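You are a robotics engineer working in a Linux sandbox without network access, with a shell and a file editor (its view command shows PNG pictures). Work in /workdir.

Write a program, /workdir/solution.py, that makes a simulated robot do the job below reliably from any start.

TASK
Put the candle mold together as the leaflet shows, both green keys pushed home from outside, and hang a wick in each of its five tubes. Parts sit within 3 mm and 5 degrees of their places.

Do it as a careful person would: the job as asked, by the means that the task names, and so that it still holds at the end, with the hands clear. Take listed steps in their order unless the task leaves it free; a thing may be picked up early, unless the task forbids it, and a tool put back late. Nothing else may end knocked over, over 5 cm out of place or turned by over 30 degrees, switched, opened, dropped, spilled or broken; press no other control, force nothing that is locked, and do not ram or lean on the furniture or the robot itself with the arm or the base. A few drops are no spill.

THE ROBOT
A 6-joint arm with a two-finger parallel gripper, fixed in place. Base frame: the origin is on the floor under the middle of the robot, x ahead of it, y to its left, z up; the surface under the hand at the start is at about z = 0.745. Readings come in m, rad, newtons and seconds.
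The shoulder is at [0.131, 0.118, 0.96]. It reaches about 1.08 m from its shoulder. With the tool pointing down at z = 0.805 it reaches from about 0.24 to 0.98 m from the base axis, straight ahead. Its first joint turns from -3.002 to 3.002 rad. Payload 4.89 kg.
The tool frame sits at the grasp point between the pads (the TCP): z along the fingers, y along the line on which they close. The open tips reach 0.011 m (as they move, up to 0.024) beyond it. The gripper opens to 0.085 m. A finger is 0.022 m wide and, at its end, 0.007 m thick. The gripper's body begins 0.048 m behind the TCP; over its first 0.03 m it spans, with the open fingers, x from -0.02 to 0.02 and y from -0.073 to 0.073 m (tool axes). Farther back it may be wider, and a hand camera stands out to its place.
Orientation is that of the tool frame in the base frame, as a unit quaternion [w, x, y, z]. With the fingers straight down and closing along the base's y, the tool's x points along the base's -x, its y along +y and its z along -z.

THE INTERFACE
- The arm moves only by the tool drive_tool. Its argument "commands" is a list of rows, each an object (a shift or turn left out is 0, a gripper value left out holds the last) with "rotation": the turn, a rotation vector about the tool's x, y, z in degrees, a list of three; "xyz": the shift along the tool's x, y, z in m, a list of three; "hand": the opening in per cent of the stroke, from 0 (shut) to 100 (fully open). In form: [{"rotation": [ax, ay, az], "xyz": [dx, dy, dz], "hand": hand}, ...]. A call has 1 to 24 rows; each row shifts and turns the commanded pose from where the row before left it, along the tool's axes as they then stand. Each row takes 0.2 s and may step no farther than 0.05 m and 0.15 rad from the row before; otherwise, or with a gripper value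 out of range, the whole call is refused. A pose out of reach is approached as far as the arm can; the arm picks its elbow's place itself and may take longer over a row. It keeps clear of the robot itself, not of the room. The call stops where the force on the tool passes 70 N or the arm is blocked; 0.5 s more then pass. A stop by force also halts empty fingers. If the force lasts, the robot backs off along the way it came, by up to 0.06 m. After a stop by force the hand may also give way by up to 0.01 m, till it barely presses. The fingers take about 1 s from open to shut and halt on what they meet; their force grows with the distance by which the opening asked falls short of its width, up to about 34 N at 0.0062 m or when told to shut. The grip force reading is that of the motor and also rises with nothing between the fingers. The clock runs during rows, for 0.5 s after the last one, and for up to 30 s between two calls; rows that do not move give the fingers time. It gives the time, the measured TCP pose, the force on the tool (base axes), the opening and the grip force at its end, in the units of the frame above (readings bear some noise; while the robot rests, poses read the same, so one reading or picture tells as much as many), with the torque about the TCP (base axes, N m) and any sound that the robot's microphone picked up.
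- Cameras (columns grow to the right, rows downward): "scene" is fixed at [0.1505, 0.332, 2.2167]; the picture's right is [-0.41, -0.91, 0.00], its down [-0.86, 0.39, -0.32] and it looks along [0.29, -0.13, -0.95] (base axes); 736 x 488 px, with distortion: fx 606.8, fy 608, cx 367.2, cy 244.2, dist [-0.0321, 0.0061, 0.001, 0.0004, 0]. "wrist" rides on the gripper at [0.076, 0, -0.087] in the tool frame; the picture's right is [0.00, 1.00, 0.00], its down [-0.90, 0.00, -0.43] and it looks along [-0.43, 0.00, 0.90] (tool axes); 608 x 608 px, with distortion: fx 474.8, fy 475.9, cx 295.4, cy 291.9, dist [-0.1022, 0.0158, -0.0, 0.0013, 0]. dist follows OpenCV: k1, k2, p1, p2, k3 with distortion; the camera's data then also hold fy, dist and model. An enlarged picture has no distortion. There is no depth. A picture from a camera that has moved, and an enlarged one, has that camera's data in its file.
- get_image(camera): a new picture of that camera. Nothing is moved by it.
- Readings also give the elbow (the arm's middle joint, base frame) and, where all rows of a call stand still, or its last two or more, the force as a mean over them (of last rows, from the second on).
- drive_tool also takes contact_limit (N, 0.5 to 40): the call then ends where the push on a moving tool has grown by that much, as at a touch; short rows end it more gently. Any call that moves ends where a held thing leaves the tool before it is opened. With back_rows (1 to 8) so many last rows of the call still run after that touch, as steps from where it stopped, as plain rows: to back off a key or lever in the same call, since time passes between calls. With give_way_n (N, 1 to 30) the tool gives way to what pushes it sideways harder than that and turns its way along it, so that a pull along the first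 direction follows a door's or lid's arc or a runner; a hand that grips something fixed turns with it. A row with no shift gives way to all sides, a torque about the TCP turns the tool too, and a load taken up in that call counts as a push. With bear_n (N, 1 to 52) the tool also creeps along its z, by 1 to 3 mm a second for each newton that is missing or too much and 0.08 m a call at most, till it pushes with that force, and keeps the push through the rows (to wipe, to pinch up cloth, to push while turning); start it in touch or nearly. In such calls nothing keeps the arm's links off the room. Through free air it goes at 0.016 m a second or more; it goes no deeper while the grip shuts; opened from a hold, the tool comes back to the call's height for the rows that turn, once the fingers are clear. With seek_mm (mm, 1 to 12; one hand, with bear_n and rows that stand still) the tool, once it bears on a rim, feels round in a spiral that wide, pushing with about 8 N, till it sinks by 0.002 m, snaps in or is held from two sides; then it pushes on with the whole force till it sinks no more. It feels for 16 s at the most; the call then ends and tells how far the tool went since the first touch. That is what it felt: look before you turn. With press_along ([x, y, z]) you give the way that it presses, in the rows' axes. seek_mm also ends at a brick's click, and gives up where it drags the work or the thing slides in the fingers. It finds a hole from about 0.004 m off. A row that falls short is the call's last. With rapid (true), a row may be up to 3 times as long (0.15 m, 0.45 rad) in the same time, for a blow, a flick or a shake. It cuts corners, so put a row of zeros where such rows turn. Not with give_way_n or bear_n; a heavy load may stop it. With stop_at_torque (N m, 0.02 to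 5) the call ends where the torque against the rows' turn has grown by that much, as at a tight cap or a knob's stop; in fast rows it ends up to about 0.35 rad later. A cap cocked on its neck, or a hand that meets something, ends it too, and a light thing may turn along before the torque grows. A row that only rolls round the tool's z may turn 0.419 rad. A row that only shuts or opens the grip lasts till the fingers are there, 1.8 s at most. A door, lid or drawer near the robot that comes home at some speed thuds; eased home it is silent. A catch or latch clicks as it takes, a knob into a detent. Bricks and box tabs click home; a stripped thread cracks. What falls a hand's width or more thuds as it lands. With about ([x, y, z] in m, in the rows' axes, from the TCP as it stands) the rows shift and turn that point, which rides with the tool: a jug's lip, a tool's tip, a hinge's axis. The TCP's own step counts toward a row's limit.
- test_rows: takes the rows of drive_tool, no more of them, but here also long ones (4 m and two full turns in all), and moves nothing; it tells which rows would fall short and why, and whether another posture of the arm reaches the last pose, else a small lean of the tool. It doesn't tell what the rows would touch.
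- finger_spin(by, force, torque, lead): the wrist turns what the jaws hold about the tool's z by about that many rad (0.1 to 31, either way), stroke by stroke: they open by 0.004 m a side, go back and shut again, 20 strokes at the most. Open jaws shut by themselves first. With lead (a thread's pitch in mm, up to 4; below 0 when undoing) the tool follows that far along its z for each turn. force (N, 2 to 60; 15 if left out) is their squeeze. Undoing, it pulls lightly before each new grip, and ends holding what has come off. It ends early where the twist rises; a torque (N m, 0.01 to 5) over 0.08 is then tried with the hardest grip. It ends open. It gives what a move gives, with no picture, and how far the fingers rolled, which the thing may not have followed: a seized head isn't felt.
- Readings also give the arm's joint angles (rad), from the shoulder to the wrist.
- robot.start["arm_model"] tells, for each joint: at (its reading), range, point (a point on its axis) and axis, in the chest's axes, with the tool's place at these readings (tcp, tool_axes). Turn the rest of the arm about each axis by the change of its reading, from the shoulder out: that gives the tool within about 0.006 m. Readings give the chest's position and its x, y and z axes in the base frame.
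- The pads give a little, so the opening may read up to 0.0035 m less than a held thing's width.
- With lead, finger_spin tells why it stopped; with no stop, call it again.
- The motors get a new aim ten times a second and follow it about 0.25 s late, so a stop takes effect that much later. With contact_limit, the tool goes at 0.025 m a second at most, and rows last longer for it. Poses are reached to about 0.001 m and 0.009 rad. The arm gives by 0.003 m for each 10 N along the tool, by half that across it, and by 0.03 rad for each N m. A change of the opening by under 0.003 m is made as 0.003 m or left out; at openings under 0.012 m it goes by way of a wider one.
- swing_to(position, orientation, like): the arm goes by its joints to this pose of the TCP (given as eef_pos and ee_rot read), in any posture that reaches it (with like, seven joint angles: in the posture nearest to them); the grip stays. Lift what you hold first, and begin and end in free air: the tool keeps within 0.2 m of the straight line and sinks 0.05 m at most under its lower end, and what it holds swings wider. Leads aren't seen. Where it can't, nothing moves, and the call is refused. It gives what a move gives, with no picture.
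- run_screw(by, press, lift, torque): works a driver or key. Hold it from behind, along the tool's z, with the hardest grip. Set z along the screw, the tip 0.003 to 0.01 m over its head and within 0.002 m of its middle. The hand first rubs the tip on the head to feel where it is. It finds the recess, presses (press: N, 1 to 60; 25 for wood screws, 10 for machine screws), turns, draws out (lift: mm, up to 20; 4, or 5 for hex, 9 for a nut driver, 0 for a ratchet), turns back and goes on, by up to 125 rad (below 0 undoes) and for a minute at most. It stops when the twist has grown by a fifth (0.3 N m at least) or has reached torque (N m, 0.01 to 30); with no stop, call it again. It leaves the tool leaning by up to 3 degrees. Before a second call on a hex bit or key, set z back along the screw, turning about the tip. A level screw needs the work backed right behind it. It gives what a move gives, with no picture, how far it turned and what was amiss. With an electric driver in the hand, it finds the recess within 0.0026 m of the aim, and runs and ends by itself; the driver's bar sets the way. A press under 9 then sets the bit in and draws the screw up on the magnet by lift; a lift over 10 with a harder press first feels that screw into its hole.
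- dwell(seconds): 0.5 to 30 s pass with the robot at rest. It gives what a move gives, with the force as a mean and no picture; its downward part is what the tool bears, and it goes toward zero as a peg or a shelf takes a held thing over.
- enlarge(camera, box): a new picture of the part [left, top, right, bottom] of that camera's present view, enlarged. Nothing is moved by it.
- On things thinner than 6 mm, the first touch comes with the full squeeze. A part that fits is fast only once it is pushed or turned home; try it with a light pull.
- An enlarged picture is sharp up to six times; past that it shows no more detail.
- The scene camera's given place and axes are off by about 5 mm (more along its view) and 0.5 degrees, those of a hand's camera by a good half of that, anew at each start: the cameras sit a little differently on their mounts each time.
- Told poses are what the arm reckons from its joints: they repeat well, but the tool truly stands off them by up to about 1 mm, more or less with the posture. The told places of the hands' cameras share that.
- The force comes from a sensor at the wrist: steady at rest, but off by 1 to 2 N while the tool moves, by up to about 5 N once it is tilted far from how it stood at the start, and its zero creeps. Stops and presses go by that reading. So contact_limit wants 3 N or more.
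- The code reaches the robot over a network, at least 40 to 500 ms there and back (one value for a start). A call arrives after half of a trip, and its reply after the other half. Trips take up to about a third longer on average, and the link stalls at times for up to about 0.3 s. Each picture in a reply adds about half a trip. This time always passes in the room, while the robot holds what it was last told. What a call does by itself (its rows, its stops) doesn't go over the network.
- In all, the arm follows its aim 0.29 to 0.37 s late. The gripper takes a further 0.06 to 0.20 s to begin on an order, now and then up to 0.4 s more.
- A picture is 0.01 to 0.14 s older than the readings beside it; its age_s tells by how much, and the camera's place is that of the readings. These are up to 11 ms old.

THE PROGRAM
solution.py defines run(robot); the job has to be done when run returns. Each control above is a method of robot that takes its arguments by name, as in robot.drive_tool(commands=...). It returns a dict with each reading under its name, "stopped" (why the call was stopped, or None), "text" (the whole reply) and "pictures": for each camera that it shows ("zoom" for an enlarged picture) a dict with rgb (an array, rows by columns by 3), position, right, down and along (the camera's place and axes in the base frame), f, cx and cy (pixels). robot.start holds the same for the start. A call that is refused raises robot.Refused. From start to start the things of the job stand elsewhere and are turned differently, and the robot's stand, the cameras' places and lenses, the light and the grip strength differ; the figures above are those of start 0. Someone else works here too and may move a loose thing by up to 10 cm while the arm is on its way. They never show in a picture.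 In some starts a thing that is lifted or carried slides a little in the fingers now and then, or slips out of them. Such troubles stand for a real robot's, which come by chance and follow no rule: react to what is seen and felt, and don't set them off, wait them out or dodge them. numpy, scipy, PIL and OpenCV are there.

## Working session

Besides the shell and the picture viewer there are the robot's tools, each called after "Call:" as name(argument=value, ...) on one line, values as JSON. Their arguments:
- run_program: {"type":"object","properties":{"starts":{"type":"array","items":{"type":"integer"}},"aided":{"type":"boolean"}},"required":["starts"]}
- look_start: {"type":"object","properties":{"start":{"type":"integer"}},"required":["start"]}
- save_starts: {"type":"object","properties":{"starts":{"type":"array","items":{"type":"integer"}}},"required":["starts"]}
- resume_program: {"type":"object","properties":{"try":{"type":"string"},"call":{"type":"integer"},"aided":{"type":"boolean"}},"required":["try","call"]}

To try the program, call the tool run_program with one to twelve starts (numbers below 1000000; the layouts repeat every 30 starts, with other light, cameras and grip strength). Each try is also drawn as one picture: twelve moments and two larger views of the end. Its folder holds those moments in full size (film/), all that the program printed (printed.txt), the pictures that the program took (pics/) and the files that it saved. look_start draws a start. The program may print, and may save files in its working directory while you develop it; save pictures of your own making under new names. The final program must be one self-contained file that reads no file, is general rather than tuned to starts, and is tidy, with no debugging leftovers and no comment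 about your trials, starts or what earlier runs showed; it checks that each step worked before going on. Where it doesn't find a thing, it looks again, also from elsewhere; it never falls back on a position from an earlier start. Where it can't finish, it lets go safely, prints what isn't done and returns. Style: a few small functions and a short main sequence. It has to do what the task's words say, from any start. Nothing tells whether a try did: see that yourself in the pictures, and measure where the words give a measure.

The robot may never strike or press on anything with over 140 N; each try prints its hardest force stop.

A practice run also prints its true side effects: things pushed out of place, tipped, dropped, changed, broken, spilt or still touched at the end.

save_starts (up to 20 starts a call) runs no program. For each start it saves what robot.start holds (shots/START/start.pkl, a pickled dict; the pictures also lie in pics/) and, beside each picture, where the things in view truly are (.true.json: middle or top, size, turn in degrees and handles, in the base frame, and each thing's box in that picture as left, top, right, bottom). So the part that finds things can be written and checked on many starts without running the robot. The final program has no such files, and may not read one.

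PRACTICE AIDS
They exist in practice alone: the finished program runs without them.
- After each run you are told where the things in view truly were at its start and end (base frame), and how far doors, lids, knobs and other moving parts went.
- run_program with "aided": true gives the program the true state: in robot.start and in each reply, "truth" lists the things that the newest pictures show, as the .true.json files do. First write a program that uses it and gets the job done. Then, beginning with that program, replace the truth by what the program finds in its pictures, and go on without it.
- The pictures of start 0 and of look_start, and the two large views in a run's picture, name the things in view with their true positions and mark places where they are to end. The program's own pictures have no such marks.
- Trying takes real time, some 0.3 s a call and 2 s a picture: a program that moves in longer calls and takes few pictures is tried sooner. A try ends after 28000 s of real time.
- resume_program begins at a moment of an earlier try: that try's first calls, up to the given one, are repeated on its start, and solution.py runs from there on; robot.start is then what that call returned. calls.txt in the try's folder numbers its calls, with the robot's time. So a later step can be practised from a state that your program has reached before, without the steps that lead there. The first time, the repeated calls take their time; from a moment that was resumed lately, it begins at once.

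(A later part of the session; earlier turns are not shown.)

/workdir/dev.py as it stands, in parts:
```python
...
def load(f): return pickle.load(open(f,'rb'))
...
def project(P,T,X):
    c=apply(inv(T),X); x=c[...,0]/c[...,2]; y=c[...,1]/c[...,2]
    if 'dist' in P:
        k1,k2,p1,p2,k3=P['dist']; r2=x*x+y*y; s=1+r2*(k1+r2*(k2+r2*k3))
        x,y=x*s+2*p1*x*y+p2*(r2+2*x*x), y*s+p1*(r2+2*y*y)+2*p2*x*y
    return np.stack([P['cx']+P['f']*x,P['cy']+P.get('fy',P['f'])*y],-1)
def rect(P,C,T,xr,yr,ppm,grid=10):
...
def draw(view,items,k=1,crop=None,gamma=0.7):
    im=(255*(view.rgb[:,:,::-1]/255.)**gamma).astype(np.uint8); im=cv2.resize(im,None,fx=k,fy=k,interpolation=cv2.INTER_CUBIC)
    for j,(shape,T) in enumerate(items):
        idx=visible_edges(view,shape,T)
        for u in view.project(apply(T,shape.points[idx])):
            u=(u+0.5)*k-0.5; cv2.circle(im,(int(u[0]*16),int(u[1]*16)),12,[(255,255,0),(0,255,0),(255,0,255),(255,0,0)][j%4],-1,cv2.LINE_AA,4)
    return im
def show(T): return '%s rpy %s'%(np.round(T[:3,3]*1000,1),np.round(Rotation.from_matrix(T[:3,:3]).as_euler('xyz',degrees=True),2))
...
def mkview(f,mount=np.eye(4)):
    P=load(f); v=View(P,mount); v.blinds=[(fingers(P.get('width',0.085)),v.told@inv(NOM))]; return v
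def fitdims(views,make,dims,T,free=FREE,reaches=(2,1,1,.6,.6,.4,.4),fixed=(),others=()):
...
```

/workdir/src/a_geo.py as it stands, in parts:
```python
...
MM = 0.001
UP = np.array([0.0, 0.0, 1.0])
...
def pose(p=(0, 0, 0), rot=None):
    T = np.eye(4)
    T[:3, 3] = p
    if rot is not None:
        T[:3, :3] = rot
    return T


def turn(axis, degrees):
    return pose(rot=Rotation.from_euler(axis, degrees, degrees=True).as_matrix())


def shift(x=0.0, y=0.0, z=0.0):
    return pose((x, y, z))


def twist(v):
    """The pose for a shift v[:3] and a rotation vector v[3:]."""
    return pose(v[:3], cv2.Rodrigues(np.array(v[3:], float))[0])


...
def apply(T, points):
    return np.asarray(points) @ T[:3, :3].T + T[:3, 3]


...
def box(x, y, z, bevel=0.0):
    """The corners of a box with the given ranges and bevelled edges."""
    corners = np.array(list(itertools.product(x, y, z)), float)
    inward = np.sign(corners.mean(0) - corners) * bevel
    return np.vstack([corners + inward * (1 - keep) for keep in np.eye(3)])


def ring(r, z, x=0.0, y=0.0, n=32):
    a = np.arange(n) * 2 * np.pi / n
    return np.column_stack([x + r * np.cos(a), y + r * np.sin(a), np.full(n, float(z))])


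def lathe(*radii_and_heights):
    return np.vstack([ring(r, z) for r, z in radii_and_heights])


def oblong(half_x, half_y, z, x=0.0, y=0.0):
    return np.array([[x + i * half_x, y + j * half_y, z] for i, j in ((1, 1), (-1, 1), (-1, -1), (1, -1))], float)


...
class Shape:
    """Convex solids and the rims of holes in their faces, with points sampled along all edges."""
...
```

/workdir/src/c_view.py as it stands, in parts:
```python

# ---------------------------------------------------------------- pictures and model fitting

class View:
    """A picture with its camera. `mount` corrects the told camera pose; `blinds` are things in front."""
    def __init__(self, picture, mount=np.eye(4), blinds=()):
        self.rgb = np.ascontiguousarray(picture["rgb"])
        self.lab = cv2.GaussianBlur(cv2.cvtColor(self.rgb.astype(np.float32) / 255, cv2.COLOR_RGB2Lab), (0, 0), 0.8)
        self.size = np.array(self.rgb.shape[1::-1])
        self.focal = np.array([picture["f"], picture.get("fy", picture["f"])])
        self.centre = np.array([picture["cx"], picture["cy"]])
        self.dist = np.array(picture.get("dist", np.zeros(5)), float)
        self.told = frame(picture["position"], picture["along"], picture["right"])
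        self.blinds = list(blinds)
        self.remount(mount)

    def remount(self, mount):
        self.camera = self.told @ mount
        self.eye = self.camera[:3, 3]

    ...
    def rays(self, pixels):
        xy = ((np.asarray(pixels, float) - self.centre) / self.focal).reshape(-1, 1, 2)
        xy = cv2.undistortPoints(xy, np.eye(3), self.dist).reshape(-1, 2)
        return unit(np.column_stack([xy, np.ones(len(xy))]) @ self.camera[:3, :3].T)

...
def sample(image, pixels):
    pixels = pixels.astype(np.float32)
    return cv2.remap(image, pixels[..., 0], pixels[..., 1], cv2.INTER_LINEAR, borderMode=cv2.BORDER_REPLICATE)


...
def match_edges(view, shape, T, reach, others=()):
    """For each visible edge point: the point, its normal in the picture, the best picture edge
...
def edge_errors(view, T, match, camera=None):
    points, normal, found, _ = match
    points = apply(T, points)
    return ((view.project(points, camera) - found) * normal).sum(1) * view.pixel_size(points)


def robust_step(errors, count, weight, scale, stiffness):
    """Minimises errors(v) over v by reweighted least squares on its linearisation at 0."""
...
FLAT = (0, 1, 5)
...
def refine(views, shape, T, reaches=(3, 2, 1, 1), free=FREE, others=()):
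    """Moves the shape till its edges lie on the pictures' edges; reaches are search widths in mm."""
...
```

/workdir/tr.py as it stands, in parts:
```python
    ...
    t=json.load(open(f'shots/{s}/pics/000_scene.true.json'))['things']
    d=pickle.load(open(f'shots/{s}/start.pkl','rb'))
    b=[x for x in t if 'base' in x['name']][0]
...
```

View /workdir/v/a.png

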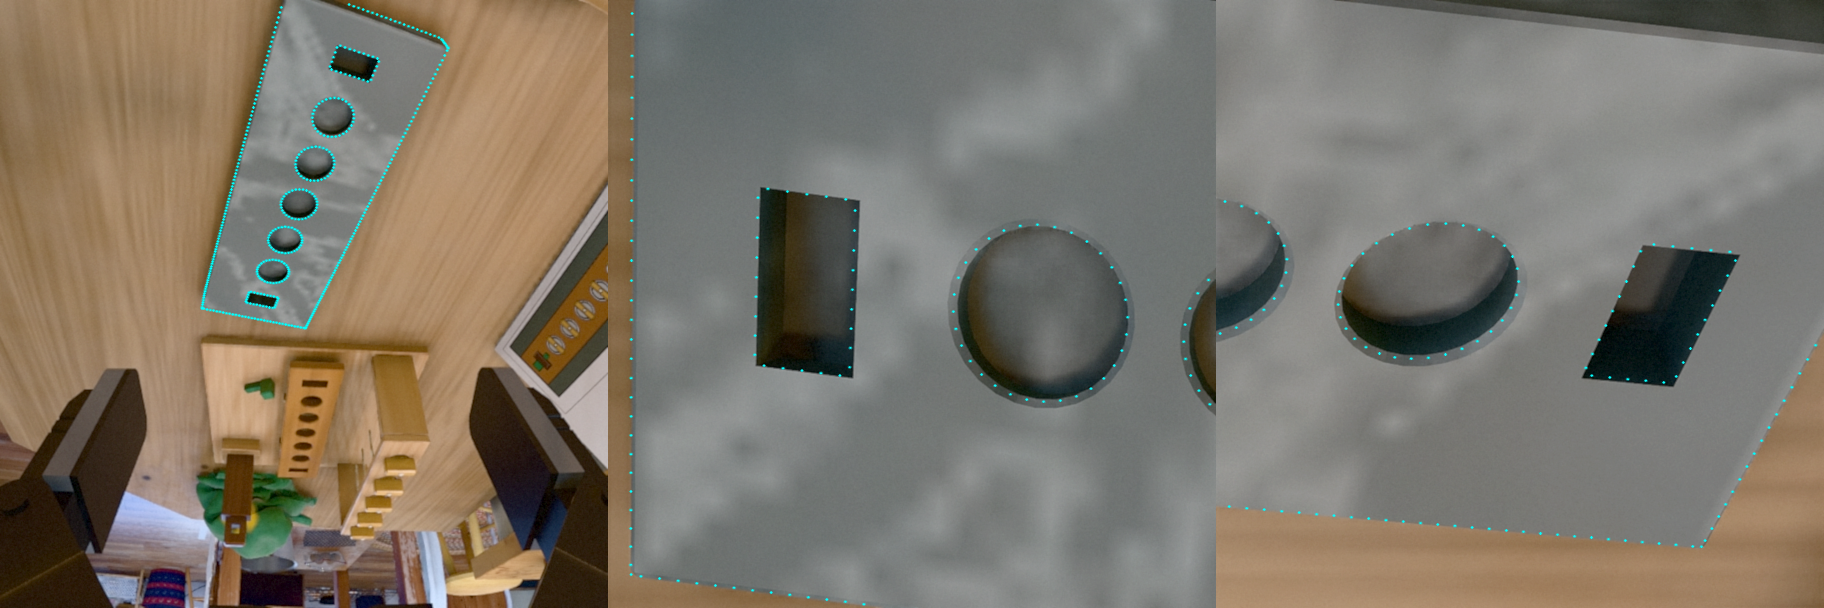

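```bash
cd /workdir; cat > t.py <<'E'
from dev import *
def mk(L,W,r,d,p,q,mx,my,b): return Shape([box((-L,L),(-W,W),(-18,0),b)],[(ring(r,-d,x*p),UP) for x in range(-2,3)]+[(oblong(mx,my,0,x*q),UP) for x in (-1,1)],3)
dims=dict(L=135,W=50,r=13.2,d=1.2,p=36,q=108,mx=7.4,my=13.4,b=1)
T=shift(0.582,0.112,0.763)@turn('z',82.3)
views=[mkview(f) for f in sorted(glob.glob('runs/006_start0/B*.pkl'))]
C=twist(np.array([-3.39,1.65,0.56,5.16,2.37,3.8])/1000)
E=np.eye(6)[:,[0,1,2,5]]
for rnd in range(2):
  base=mk(**dims)
  for reach in (2,1.5,1,1,1):
    for v in views: v.remount(C)
    ms=[match_edges(v,base,T,reach*MM) for v in views]
    w=np.concatenate([m[3] for m in ms]).clip(0,6)/6
    f=lambda x:np.concatenate([edge_errors(v,T@twist(E@x[6:]),m,v.told@C@twist(x[:6])) for v,m in zip(views,ms)])
    x=robust_step(f,10,w,0.7*reach*MM,np.full(10,1e-4)); C=C@twist(x[:6]); T=T@twist(E@x[6:])
  print(show(C),show(T),np.median(np.abs(f(x)))*1000)
  for v in views: v.remount(C)
  dims,T=fitdims(views,mk,dims,T,free=(0,1,2,5),fixed=('L','W','p'))
for v in views[9:]:
    print(show(refine([v],base,T,(1,1,1),FLAT)),end=' '); fitdims([v],mk,dims,T,free=FLAT,fixed=('L','W','p','b','d'))
np.save('v/C0.npy',C)
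ims=[]
TR=shift(0.728,-0.197,0.757)@turn('z',6.0)
TL=shift(0.720,0.420,0.757)
for n,T,z in (('L0',TL,0),('R0',TR,0)):
    v=mkview(f'runs/006_start0/{n}.pkl',C); ims.append(rect(load(f'runs/006_start0/{n}.pkl'),v.camera,T,(-230,60),(-160,160),3,20))
cv2.imwrite('v/a.png',np.hstack(ims))
E
python3 t.py
```

```text
[-2.4 -0.1  0.7] rpy [ 0.04 -0.12  0.73] [581.8 112.4 762.7] rpy [ 0.    0.   81.67] 0.19361606882898574
{'L': 135.0, 'W': 50.0, 'r': 13.2, 'd': 1.2, 'p': 36.0, 'q': 108.05, 'mx': 7.41, 'my': 13.46, 'b': 1.3} [581.8 112.3 762.9] rpy [ 0.    0.   81.67] sup 0.93
[-2.5 -0.1  0.8] rpy [ 0.05 -0.09  0.64] [581.8 112.3 762.8] rpy [ 0.    0.   81.76] 0.18243255440217795
{'L': 135.0, 'W': 50.0, 'r': 13.2, 'd': 1.2, 'p': 36.0, 'q': 108.02, 'mx': 7.4, 'my': 13.45, 'b': 1.38} [581.8 112.3 762.8] rpy [ 0.    0.   81.76] sup 0.93
[581.9 112.6 762.8] rpy [ 0.    0.   81.78] {'L': 135.0, 'W': 50.0, 'r': 13.2, 'd': 1.2, 'p': 36.0, 'q': 107.84, 'mx': 7.54, 'my': 13.53, 'b': 1.38} [581.8 112.6 762.8] rpy [ 0.    0.   81.81] sup 0.90
[582.1 112.7 762.8] rpy [ 0.    0.   81.99] {'L': 135.0, 'W': 50.0, 'r': 13.2, 'd': 1.2, 'p': 36.0, 'q': 107.86, 'mx': 7.54, 'my': 13.54, 'b': 1.38} [582.1 112.9 762.8] rpy [ 0.    0.   81.93] sup 0.86
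[581.5 112.4 762.8] rpy [ 0.    0.   81.63] {'L': 135.0, 'W': 50.0, 'r': 13.2, 'd': 1.2, 'p': 36.0, 'q': 108.1, 'mx': 7.5, 'my': 13.49, 'b': 1.38} [581.7 112.4 762.8] rpy [ 0.    0.   81.56] sup 0.91
[582.3 112.3 762.8] rpy [ 0.    0.   81.92] {'L': 135.0, 'W': 50.0, 'r': 13.2, 'd': 1.2, 'p': 36.0, 'q': 107.55, 'mx': 7.56, 'my': 13.88, 'b': 1.38} [582.  112.7 762.8] rpy [ 0.    0.   81.59] sup 0.90
[581.8 112.5 762.8] rpy [ 0.   0.  81.7] {'L': 135.0, 'W': 50.0, 'r': 13.2, 'd': 1.2, 'p': 36.0, 'q': 107.99, 'mx': 7.55, 'my': 13.54, 'b': 1.38} [581.9 112.5 762.8] rpy [ 0.    0.   81.69] sup 0.86
[581.3 113.7 762.8] rpy [ 0.    0.   81.52] {'L': 135.0, 'W': 50.0, 'r': 13.2, 'd': 1.2, 'p': 36.0, 'q': 107.42, 'mx': 7.57, 'my': 13.57, 'b': 1.38} [581.2 114.  762.8] rpy [ 0.    0.   81.46] sup 0.90
```

View /workdir/v/a.png

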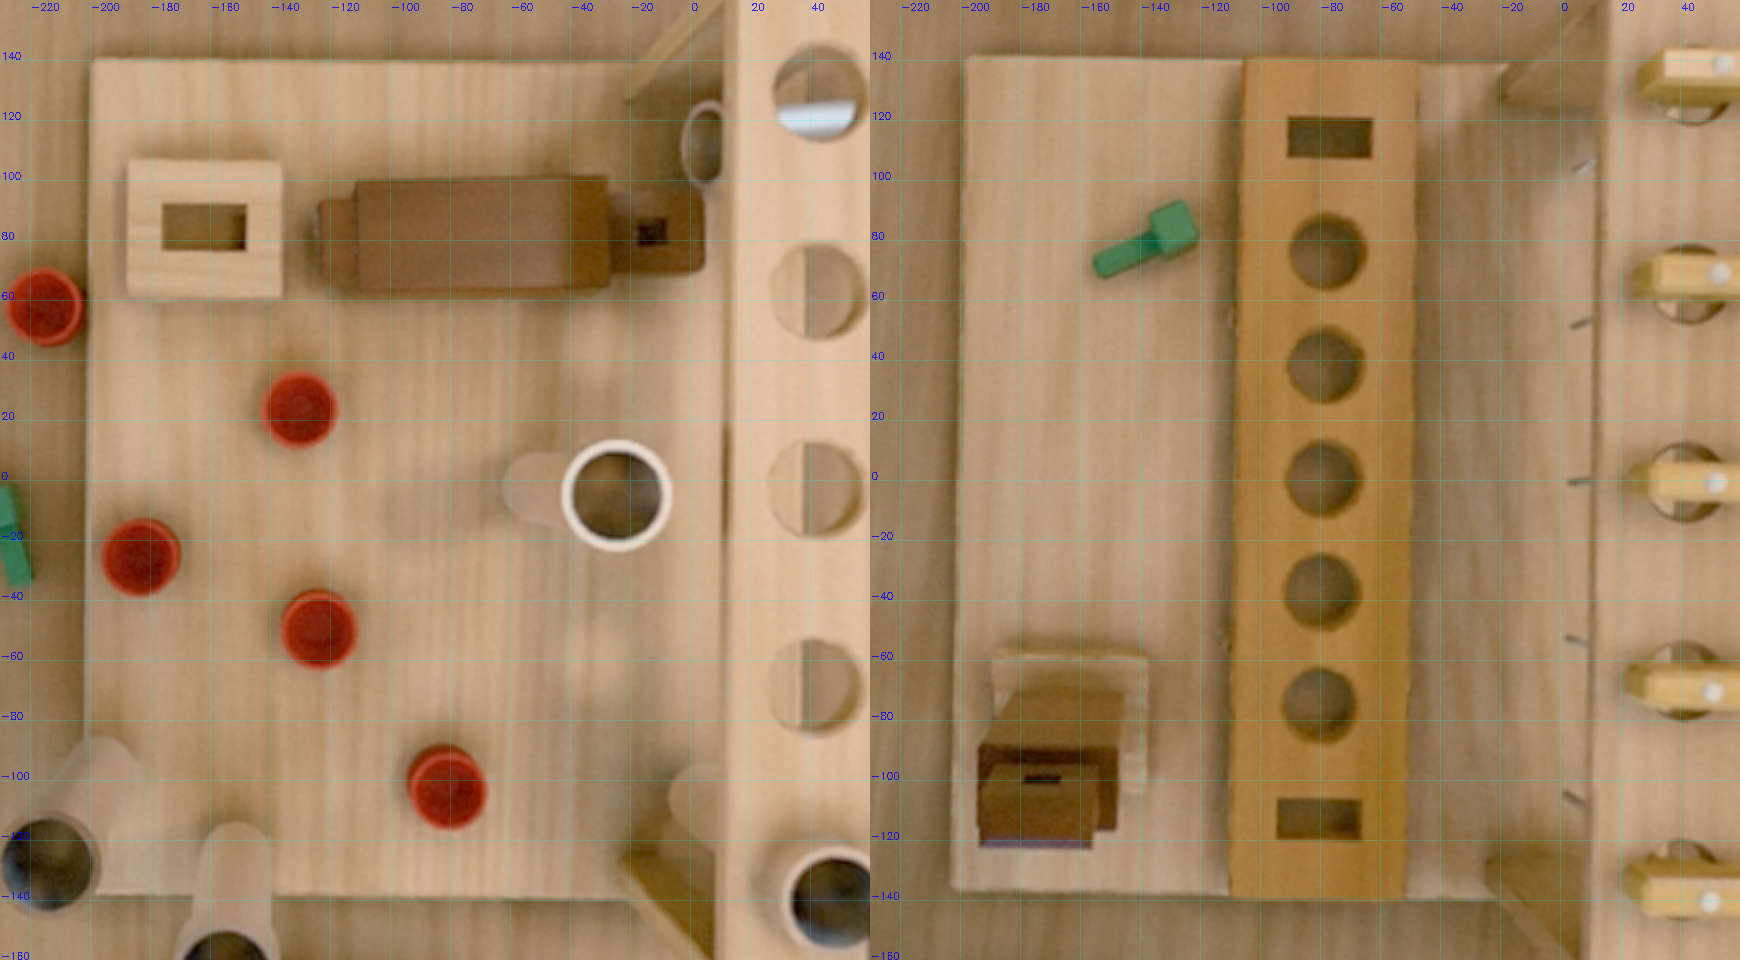

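```bash
cd /workdir; cat > t.py <<'E'
from dev import *
def mk(L=135,W=50,r=13.2,d=1.2,p=36,q=108,mx=7.5,my=13.5,b=1.2): return Shape([box((-L,L),(-W,W),(-18,0),b)],[(ring(r,-d,x*p),UP) for x in range(-2,3)]+[(oblong(mx,my,0,x*q),UP) for x in (-1,1)],3)
base=mk()
for pat in ('B?','B[01345678]'):
 for intr in (0,1):
  T=shift(0.582,0.112,0.763)@turn('z',82.3)
  views=[mkview(f) for f in sorted(glob.glob(f'runs/006_start0/{pat}.pkl'))]
  C=twist(np.array([-3.39,1.65,0.56,5.16,2.37,3.8])/1000)
  E=np.eye(6)[:,[0,1,2,5]]; K=np.r_[views[0].focal,views[0].centre,views[0].dist[0]]
  def setk(k):
    for v in views: v.focal=k[:2];v.centre=k[2:4];v.dist[0]=k[4]
  S=np.array([500,500,500,500,1])*intr
  for reach in (2,1.5,1,1,1,1,1,1,1):
    for v in views: v.remount(C)
    ms=[match_edges(v,base,T,reach*MM) for v in views]
    w=np.concatenate([m[3] for m in ms]).clip(0,6)/6
    def f(x):
        setk(K+S*x[10:]); return np.concatenate([edge_errors(v,T@twist(E@x[6:10]),m,v.told@C@twist(x[:6])) for v,m in zip(views,ms)])
    x=robust_step(f,15,w,0.7*reach*MM,np.full(15,1e-4)); e=f(x); C=C@twist(x[:6]); T=T@twist(E@x[6:10]); K=K+S*x[10:]
  print(show(C),show(T),np.median(np.abs(e))*1000,K)
# zoom vs raw
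C=np.eye(4)
for z,r in (('Bz0a','B0'),('Bz0b','B0'),('Bz3a','B3'),('Bz3b','B3'),('Bz4a','B4'),('Bz4b','B4'),('Rz0key','R0'),('Rz1post','R1'),('Lz0cup','L0'),('Lz0post','L0')):
    a=mkview(f'runs/006_start0/{z}.pkl');b=mkview(f'runs/006_start0/{r}.pkl')
    g=np.stack(np.meshgrid(np.arange(608.),np.arange(608.)),-1).reshape(-1,2)
    uv=b.project(a.eye+a.rays(g)).reshape(608,608,2)
    w=sample(b.lab[...,0].copy(),uv); k=a.focal[0]/b.focal[0]
    A=cv2.GaussianBlur(a.lab[...,0].copy(),(0,0),k)
    cc,M=cv2.findTransformECC(A,w,np.eye(2,3,dtype=np.float32),cv2.MOTION_AFFINE)
    print(z,'k %.2f'%k,(M@[304,304,1]-304)/k,(M[:,:2].ravel()-[1,0,0,1])*1000)
E
python3 t.py
```

```text
[-2.3 -0.3  0.8] rpy [ 0.02 -0.16  0.9 ] [581.8 112.3 762.8] rpy [ 0.    0.   81.51] 0.1736017226328139 [474.8 475.9 295.4 291.9  -0.1]
[-2.4 -0.2 -0.7] rpy [ 0.49 -0.1   0.85] [581.8 112.3 762.7] rpy [ 0.    0.   81.56] 0.17132560547262077 [476.88 477.93 295.76 288.13  -0.09]
[-2.2  0.1  0.9] rpy [ 0.08 -0.22  1.05] [581.8 112.3 762.9] rpy [ 0.    0.   81.36] 0.16593150201054968 [474.8 475.9 295.4 291.9  -0.1]
[-2.2  0.5 -1.4] rpy [ 0.32 -0.2   1.05] [581.8 112.3 762.8] rpy [ 0.    0.   81.35] 0.15884597137399284 [477.7  478.55 295.62 290.48  -0.09]
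Bz0a k 4.36 [-0.35 -0.49] [-1.99  0.28 -0.37 -4.48]
Bz0b k 4.52 [-0.35 -0.33] [-2.21  7.17 -0.76 -4.56]
Bz3a k 4.71 [-0.43 -0.46] [ 2.29 -0.22  2.03 -0.88]
Bz3b k 5.01 [-0.24 -0.39] [-4.38  7.13 -0.86  2.55]
Bz4a k 3.87 [-0.2  -0.43] [-3.32  0.5  -1.61  1.6 ]
Bz4b k 5.89 [-0.27 -0.32] [-6.05 -2.91 -0.4  -3.68]
Rz0key k 5.78 [-0.27 -0.24] [  0.73 -12.74   0.15  -0.12]
Rz1post k 2.41 [-0.21 -0.14] [-1.4   0.03  0.11 -0.62]
Lz0cup k 5.92 [-0.08 -0.21] [-12.21   8.88   4.05   0.24]
Lz0post k 2.88 [-0.32 -0.4 ] [ 2.19  0.07 -0.93 -0.74]
```

```bash
cd /workdir; sed -i 's/self.centre = np.array(\[picture\["cx"\], picture\["cy"\]\])/self.centre = np.array([picture["cx"], picture["cy"]]) - 0.5/' src/c_view.py
cat > meas.py <<'E'
from dev import *
def base_(L=135,W=50,r=13.2,d=1.2,p=36,q=108,mx=7.5,my=13.5,b=1.2): return Shape([box((-L,L),(-W,W),(-18,0),b)],[(ring(r,-d,x*p),UP) for x in range(-2,3)]+[(oblong(mx,my,0,x*q),UP) for x in (-1,1)],3)
def tray_(x0,x1,Y,rx,ry,z0,z1,s0,s1,r,hx,hy,ha,hb,hz,ma,mb):
    return Shape([box((x0,x1),(-Y,Y),(-12,0),.5),box((-rx,rx),(-ry,ry),(z0,z1),.5),box((-rx,rx),(s0,s1),(0,z0)),box((-rx,rx),(-s1,-s0),(0,z0)),box((hx-ha,hx+ha),(hy-hb,hy+hb),(0,hz),.5)],
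      [(ring(r,z1,0,y),UP) for y in range(-100,101,50)]+[(oblong(ma,mb,hz,hx,hy),UP)],4)
def plate_(L,W,h,r,d,mx,my,b): return Shape([box((-L,L),(-W,W),(-h,0),b)],[(ring(r,-d,x*36),UP) for x in range(-2,3)]+[(oblong(mx,my,0,x*108),UP) for x in (-1,1)],3)
R6='runs/006_start0/'
def V(pat,C=np.eye(4)): return [mkview(f,C) for f in sorted(glob.glob(R6+pat+'.pkl'))]
E
cat > t.py <<'E'
from meas import *
C=twist(np.array([-3.39,1.65,0.56,5.16,2.37,3.8])/1000)
dL=dict(x0=-200,x1=30,Y=140,rx=22,ry=135,z0=91,z1=99,s0=127,s1=135,r=12,hx=-160,hy=80,ha=24.5,hb=22,hz=14,ma=13.7,mb=7.5)
dR=dict(dL,hy=-80,r=10)
dP=dict(L=135,W=28,h=10,r=12,d=1,mx=6.6,my=13.6,b=1)
G=[[V('B*'),base_(),shift(0.582,0.112,0.763)@turn('z',82.3)],[V('L?'),tray_(**dL),shift(.719,.42,.757)],[V('R?'),tray_(**dR),shift(.727,-.197,.757)@turn('z',5.7)],[V('R?')+V('Rz?plate'),plate_(**dP),shift(.6475,-.205,.776)@turn('z',95.7)]]
E=np.eye(6)[:,[0,1,2,5]]
for rnd in range(3):
  for g in G:
    for v in g[0]: v.remount(C)
  rs=(4,3,2,1.5,1,1) if rnd==0 else (1.5,1,1,1)
  dL,G[1][2]=fitdims(G[1][0],tray_,dL,G[1][2],FLAT,rs); G[1][1]=tray_(**dL)
  dR,G[2][2]=fitdims(G[2][0],tray_,dR,G[2][2],FLAT,rs); G[2][1]=tray_(**dR)
  dP,G[3][2]=fitdims(G[3][0],plate_,dP,G[3][2],(0,1,2,5),rs); G[3][1]=plate_(**dP)
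  for reach in (1.5,1,1,1):
    for g in G:
        for v in g[0]: v.remount(C)
    ms=[[match_edges(v,g[1],g[2],reach*MM) for v in g[0]] for g in G]
    w=np.concatenate([m[3] for mm in ms for m in mm]).clip(0,6)/6
    f=lambda x:np.concatenate([edge_errors(v,g[2]@twist(E@x[6+4*i:10+4*i]),m,v.told@C@twist(x[:6])) for i,g in enumerate(G) for v,m in zip(g[0],ms[i])])
    x=robust_step(f,22,w,0.7*reach*MM,np.full(22,1e-4)); e=f(x); C=C@twist(x[:6])
    for i,g in enumerate(G): g[2]=g[2]@twist(E@x[6+4*i:10+4*i])
  print('C',show(C),[show(g[2]) for g in G],np.median(np.abs(e))*1000)
np.save('v/C0.npy',C)
cv2.imwrite('v/a.png',np.hstack([draw(G[1][0][2],[G[1][1:]]),draw(G[2][0][3],[G[2][1:],G[3][1:]]),draw(G[2][0][1],[G[2][1:],G[3][1:]])]))
E
python3 t.py | tail -4
```

```text
{'x0': -200.17, 'x1': 28.01, 'Y': 139.38, 'rx': 21.94, 'ry': 135.04, 'z0': 90.35, 'z1': 97.56, 's0': 125.33, 's1': 134.55, 'r': 12.0, 'hx': -160.42, 'hy': 79.96, 'ha': 24.63, 'hb': 21.34, 'hz': 17.71, 'ma': 13.44, 'mb': 7.56} [719.  420.4 756.7] rpy [ 0.    0.   -0.11] sup 0.75
{'x0': -199.7, 'x1': 37.24, 'Y': 139.33, 'rx': 21.91, 'ry': 134.82, 'z0': 89.94, 'z1': 97.45, 's0': 125.8, 's1': 134.52, 'r': 10.02, 'hx': -160.15, 'hy': -80.05, 'ha': 24.89, 'hb': 21.78, 'hz': 17.71, 'ma': 18.18, 'mb': 10.73} [ 726.9 -196.8  756.9] rpy [0.  0.  5.5] sup 0.66
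{'L': 133.8, 'W': 27.84, 'h': 10.57, 'r': 12.0, 'd': 1.0, 'mx': 6.58, 'my': 13.55, 'b': 1.0} [ 647.2 -204.6  776.4] rpy [ 0.    0.   95.54] sup 0.86
C [-3.4 -0.3  0.6] rpy [0.06 0.12 0.21] ['[581.7 112.4 763. ] rpy [ 0.    0.   82.26]', '[719.  420.4 756.7] rpy [ 0.    0.   -0.11]', '[ 726.9 -196.8  756.9] rpy [0.  0.  5.5]', '[ 647.2 -204.6  776.5] rpy [ 0.    0.   95.53]'] 0.27243290376024554
```

View /workdir/v/a.png

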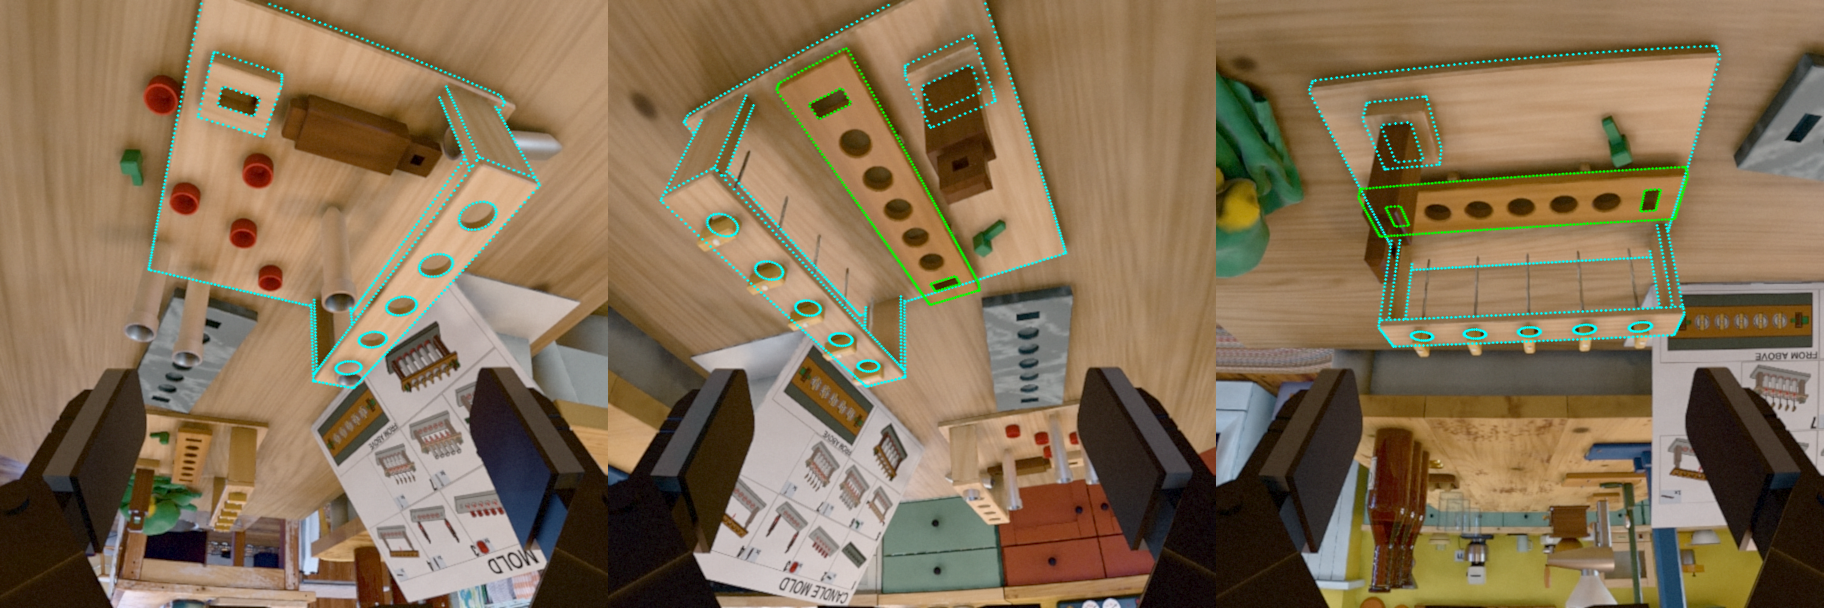

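```bash
cd /workdir
cat >> meas.py <<'E'
C=np.load('v/C0.npy')
def post_(bx,by,H,b,tx,ty,th,tc,td,ux,uy,uh,uc,ud,ky,k0,k1):
    top=H+uh
    return Shape([box((-bx,bx),(-by,by),(0,H),b),np.vstack([oblong(tx,ty,0),oblong(tx,ty,-th+td),oblong(tx-tc,ty-tc,-th)]),np.vstack([oblong(ux,uy,H),oblong(ux,uy,top-ud),oblong(ux-uc,uy-uc,top)])],
       [(np.array([[s*ux,-ky,k0],[s*ux,ky,k0],[s*ux,ky,k1],[s*ux,-ky,k1]]),np.array([s,0,0.])) for s in (1,-1)],1.5)
def key_(hl,hw,hh,b,sl,sw,s0,s1,cl,cw,c0,c1):
    return Shape([box((-hl,0),(-hw,hw),(0,hh),b),np.vstack([box((0,sl-cl),(-sw,sw),(s0,s1)),box((sl-cl,sl),(-sw+cw,sw-cw),(s0+c0,s1-c1))])],spacing=0.7)
def cup_(r,h,ri,b): return Shape([lathe((r-b,0),(r,b),(r,h))],[(ring(ri,h),UP)],1.5)
def tube_(r0,z0,r,z1,R,H,ri): return Shape([lathe((r0,0),(r,z0),(r,z1)),lathe((R,z1),(R,H))],[(ring(ri,H),UP)],2)
def wick_(L,W,h,b,r,l): return Shape([box((-L,L),(-W,W),(0,h),b),ring(r,0,n=8).tolist()+ring(r,-l,n=8).tolist()],spacing=1.5)
E
cat > t.py <<'E'
from meas import *
ims=[]
def go(pat,mk,d,T,free,rs,fixed=(),showi=(0,1,2,3)):
    vs=V(pat,C); T=refine(vs,mk(**d),T,(6,4,3,2,2),free)
    d,T=fitdims(vs,mk,d,T,free,rs,fixed)
    ims.extend(cv2.resize(draw(vs[i],[(mk(**d),T)]),(450,450),interpolation=cv2.INTER_AREA) for i in showi); return d,T
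dp=dict(bx=11,by=18,H=84,b=1,tx=7,ty=13,th=14,tc=1.5,td=3,ux=6,uy=13,uh=30,uc=2,ud=3,ky=4.5,k0=94,k1=103)
rs=(2,1.5,1,1,.7,.7,.5,.5,.5)
dp,T=go('Rz?post',post_,dp,shift(.5753,-.2917,.775)@turn('z',95.5),(0,1,5),rs,('tx','ty','th','tc','td'),(1,2))
dp,T=go('Lz?post',post_,dp,shift(.607,.4985,.768)@turn('z',1)@turn('y',90),FREE,rs,(),(0,2))
go('Rz?key',key_,dict(hl=13,hw=6.5,hh=20,b=1,sl=23,sw=4,s0=.5,s1=8,cl=2.5,cw=1.2,c0=.5,c1=1.2),shift(.584,-.131,.757)@turn('z',-150),FLAT,rs,(),(0,1,2,3))
go('Lz?cup',cup_,dict(r=12.5,h=16,ri=11,b=.5),shift(.590,.442,.757),(0,1),rs,(),(1,))
go('Lz?tube',tube_,dict(r0=3.5,z0=14,r=11.3,z1=94,R=13.5,H=106,ri=10.8),shift(.666,.418,.757),(0,1),rs,(),(2,))
go('Rz?wick',wick_,dict(L=15,W=4.5,h=14,b=1.2,r=1.2,l=85),shift(.722,-.147,.855)@turn('z',5.5),FLAT,rs,(),(2,3))
cv2.imwrite('v/a.png',np.vstack([np.hstack(ims[i:i+4]) for i in range(0,12,4)]))
E
python3 t.py
```

```text
{'bx': 9.73, 'by': 16.93, 'H': 79.7, 'b': -0.95, 'tx': 7.0, 'ty': 13.0, 'th': 14.0, 'tc': 1.5, 'td': 3.0, 'ux': 5.82, 'uy': 13.09, 'uh': 30.34, 'uc': 0.22, 'ud': 0.7, 'ky': 4.36, 'k0': 95.3, 'k1': 101.76} [ 575.2 -292.1  775. ] rpy [ 0.    0.   94.68] sup 0.76
{'bx': 8.76, 'by': 16.78, 'H': 80.28, 'b': -1.19, 'tx': 7.11, 'ty': 12.99, 'th': 12.96, 'tc': 1.05, 'td': 2.07, 'ux': 5.87, 'uy': 13.04, 'uh': 31.62, 'uc': 3.05, 'ud': 3.17, 'ky': 4.54, 'k0': 94.63, 'k1': 98.67} [607.9 497.4 768.1] rpy [75.15 89.74 77.  ] sup 0.73
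{'hl': 12.7, 'hw': 6.56, 'hh': 20.47, 'b': 0.73, 'sl': 22.12, 'sw': 4.08, 's0': 0.94, 's1': 8.69, 'cl': 1.87, 'cw': 1.92, 'c0': 0.19, 'c1': 3.31} [ 584.9 -133.   757. ] rpy [   0.      0.   -149.18] sup 0.87
{'r': 12.52, 'h': 16.05, 'ri': 10.74, 'b': 1.5} [589.7 442.6 757. ] rpy [0. 0. 0.] sup 0.98
{'r0': 4.14, 'z0': 15.74, 'r': 11.02, 'z1': 93.8, 'R': 13.56, 'H': 105.8, 'ri': 11.41} [665.7 418.4 757. ] rpy [0. 0. 0.] sup 0.84
{'L': 15.22, 'W': 4.6, 'h': 14.77, 'b': 1.91, 'r': 1.46, 'l': 83.9} [ 721.9 -147.2  855. ] rpy [0.   0.   5.41] sup 0.72
```

View /workdir/v/a.png

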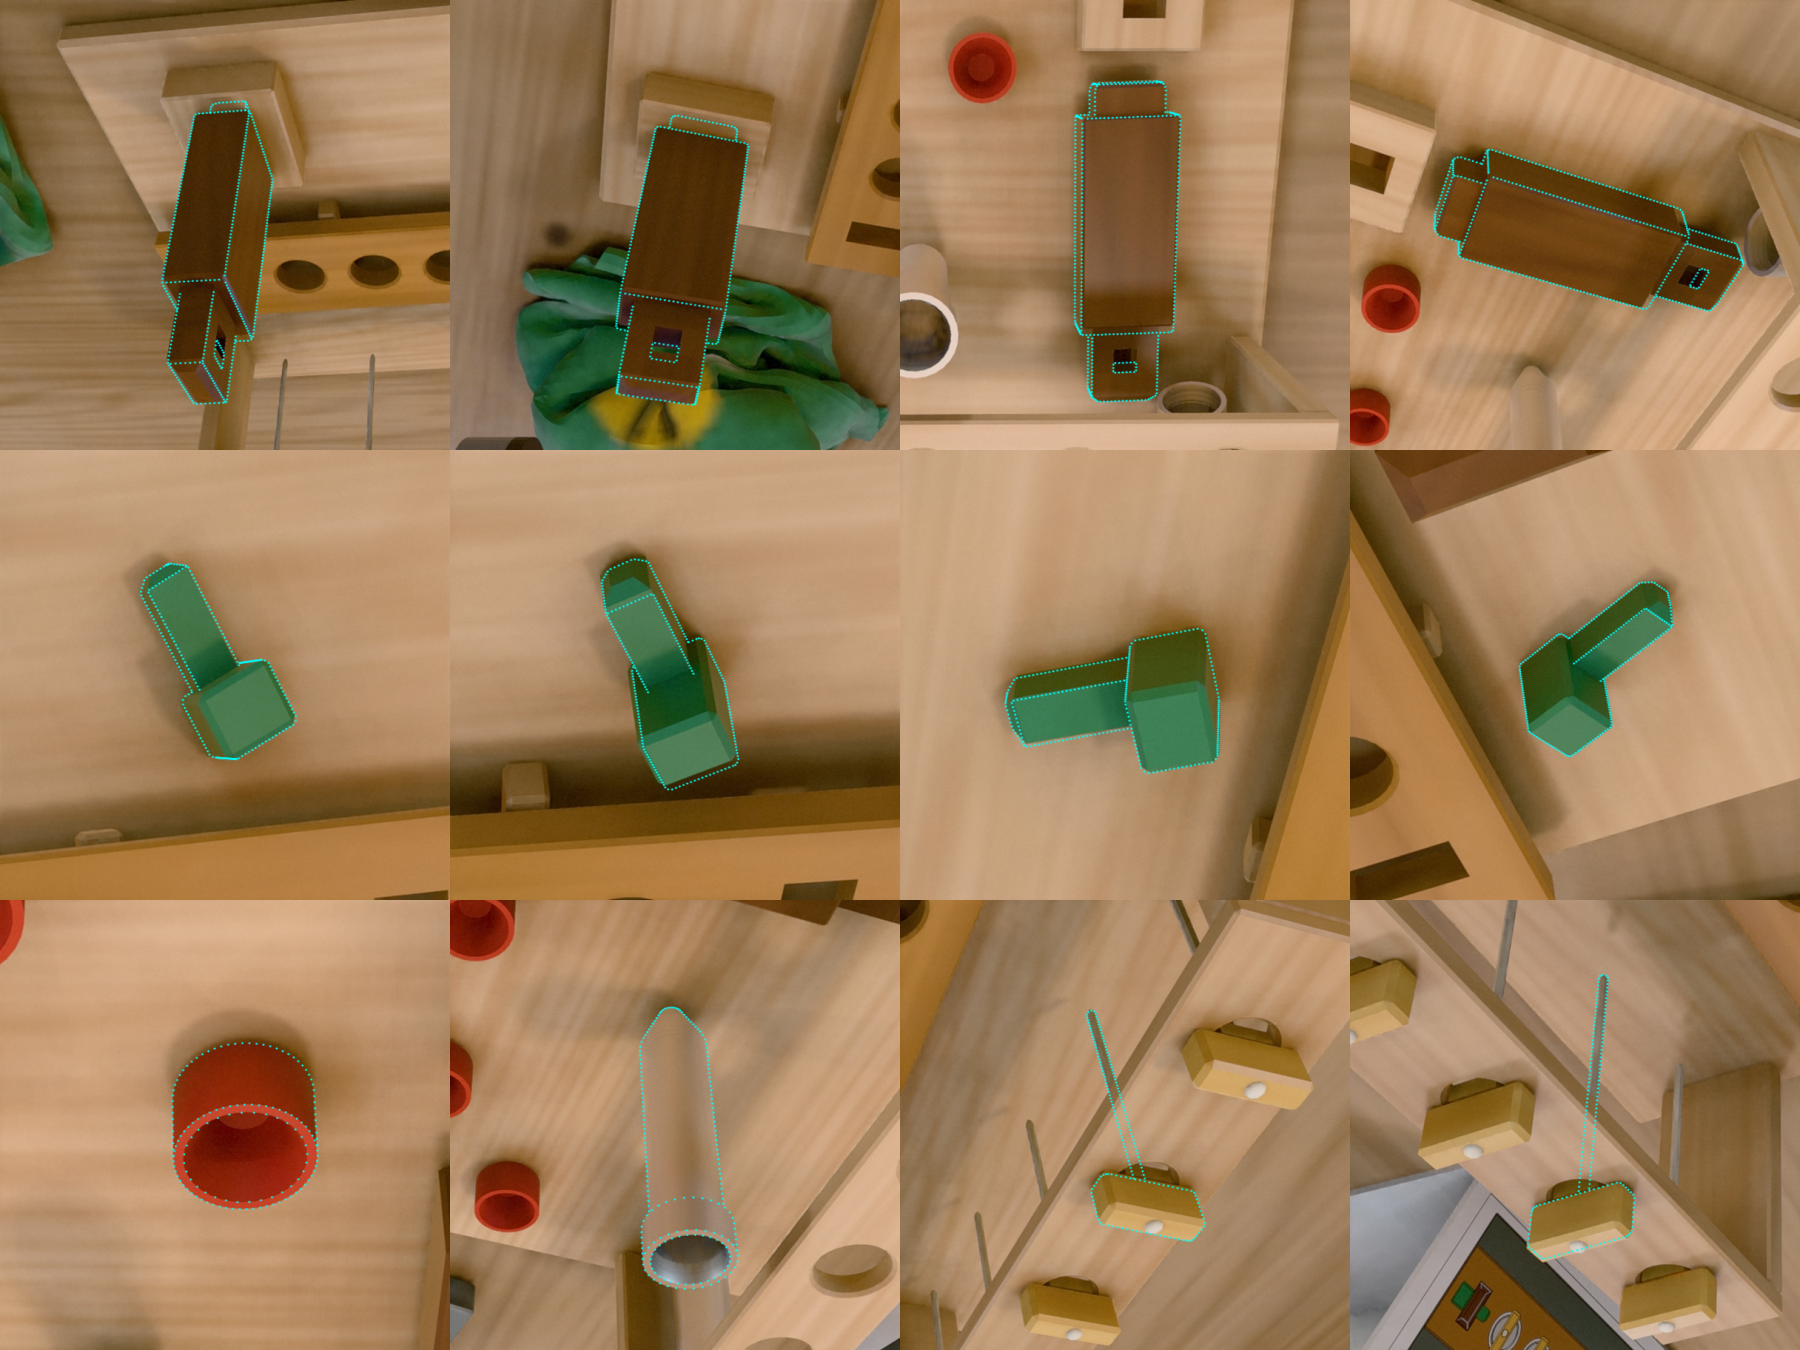

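```bash
cd /workdir; cat > t.py <<'E'
from meas import *
dp=dict(bx=11,by=18,H=82,b=.8,tx=7,ty=13,th=13,tc=1.5,td=2.5,ux=6,uy=13,uh=31,uc=2.5,ud=3,ky=4.5,k0=91.5,k1=101)
rs=(1.5,1,1,.7,.7,.5,.5,.5)
vs=V('Rz?post',C); d,TR=fitdims(vs,post_,dp,shift(.5752,-.2921,.775)@turn('z',94.7),FLAT,rs,('tx','ty','th','tc','td','b'))
vl=V('Lz?post',C); d,T=fitdims(vl,post_,dp,shift(.6067,.4974,.768)@turn('z',1.8)@turn('y',90),FLAT,rs,('b',))
P=load(R6+'Lz0post.pkl')
A=lambda T,x:T@shift(x*MM,0,0)@pose(rot=np.array([[0,0,-1],[0,1,0],[1,0,0]]))
a=rect(P,vl[0].camera,A(T,-6),(75,120),(-22,22),13,5)
b=rect(P,vl[0].camera,A(T,-7),(-20,10),(-22,22),13,5)
c=rect(load(R6+'Rz2post.pkl'),vs[2].camera,A(TR,6),(75,120),(-22,22),13,5)
vk=V('Rz?key',C)
TK=shift(.5849,-.133,.757)@turn('z',-149.18)
k=rect(load(R6+'Rz2key.pkl'),vk[2].camera,TK@shift(0,-0.004,0)@turn('x',90),(-20,28),(-8,26),16,5)
k2=rect(load(R6+'Rz0key.pkl'),vk[0].camera,TK@shift(0,0,0.0085),(-20,28),(-17,17),16,5)
r1=np.hstack([a,b,c]); r2=np.hstack([k,k2]); r2=cv2.copyMakeBorder(r2,0,0,0,r1.shape[1]-r2.shape[1],0)
cv2.imwrite('v/a.png',np.vstack([r1,r2]))
E
python3 t.py
```

```text
{'bx': 10.92, 'by': 17.98, 'H': 78.68, 'b': 0.8, 'tx': 7.0, 'ty': 13.0, 'th': 13.0, 'tc': 1.5, 'td': 2.5, 'ux': 5.97, 'uy': 13.06, 'uh': 33.06, 'uc': 2.98, 'ud': 2.94, 'ky': 4.56, 'k0': 88.61, 'k1': 98.55} [ 575.2 -292.2  775. ] rpy [ 0.  0. 95.] sup 0.81
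{'bx': 10.98, 'by': 17.85, 'H': 79.89, 'b': 0.8, 'tx': 7.19, 'ty': 12.99, 'th': 11.89, 'tc': 1.19, 'td': 2.05, 'ux': 6.09, 'uy': 13.0, 'uh': 33.07, 'uc': 3.03, 'ud': 3.12, 'ky': 4.54, 'k0': 90.05, 'k1': 99.73} [606.9 497.3 768. ] rpy [-1.82 90.    0.  ] sup 0.82/workdir/t.py:5: UserWarning: Gimbal lock detected. Setting third angle to zero since it is not possible to uniquely determine all angles.
  vl=V('Lz?post',C); d,T=fitdims(vl,post_,dp,shift(.6067,.4974,.768)@turn('z',1.8)@turn('y',90),FLAT,rs,('b',))
```

View /workdir/v/a.png

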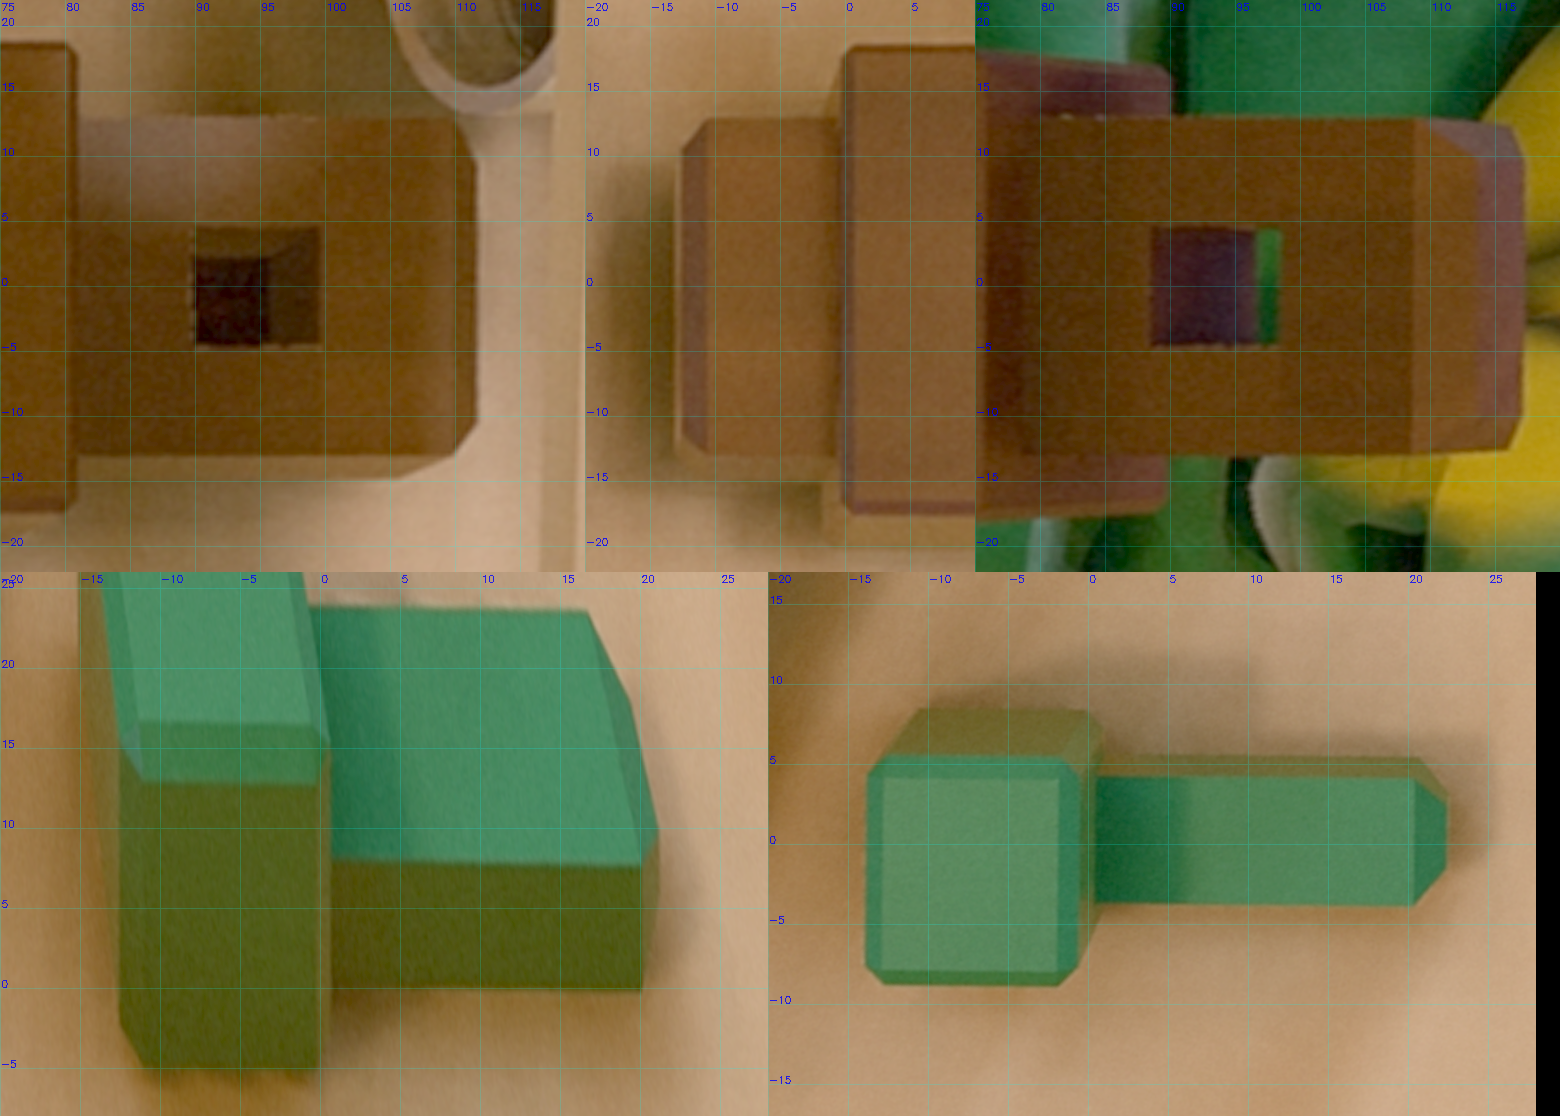

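```bash
cd /workdir
cat > t.py <<'E'
from meas import *
v=View(load('runs/003_start0/leaf_s.pkl'))
px=np.array([(90,201),(566,12),(633,303),(222,482)],float)
def res(x):
    T=shift(x[0],x[1],0.747)@turn('z',x[2])@turn('y',x[3])
    return (v.project(apply(T,[[0,x[4]/2,x[5]],[0,-x[4]/2,x[5]],[0,-x[4]/2,0],[0,x[4]/2,0]]))-px).ravel()
r=least_squares(res,[.8,.1,0,30,.4,.3]); print(r.x*[1000,1000,1,1,1000,1000],r.fun)
ims=[]
for s in (0,1,5,9,11,13,20,22,25,27,29,19):
    P=load(f'shots/{s}/start.pkl')['pictures']['scene']; v=View(P)
    im=rect(P,v.camera,shift(0,0,0.747),(-100,1100),(-850,1150),0.25,100); cv2.putText(im,str(s),(40,30),0,1,(0,255,255),2); ims.append(im)
cv2.imwrite('v/a.png',np.vstack([np.hstack(ims[:6]),np.hstack(ims[6:])]))
E
python3 t.py
```

```text
[831.66 173.95   1.43  29.35 420.62 301.23] [-0.19  0.97 -0.36 -0.76  0.52  1.06  0.11 -1.3 ]
```

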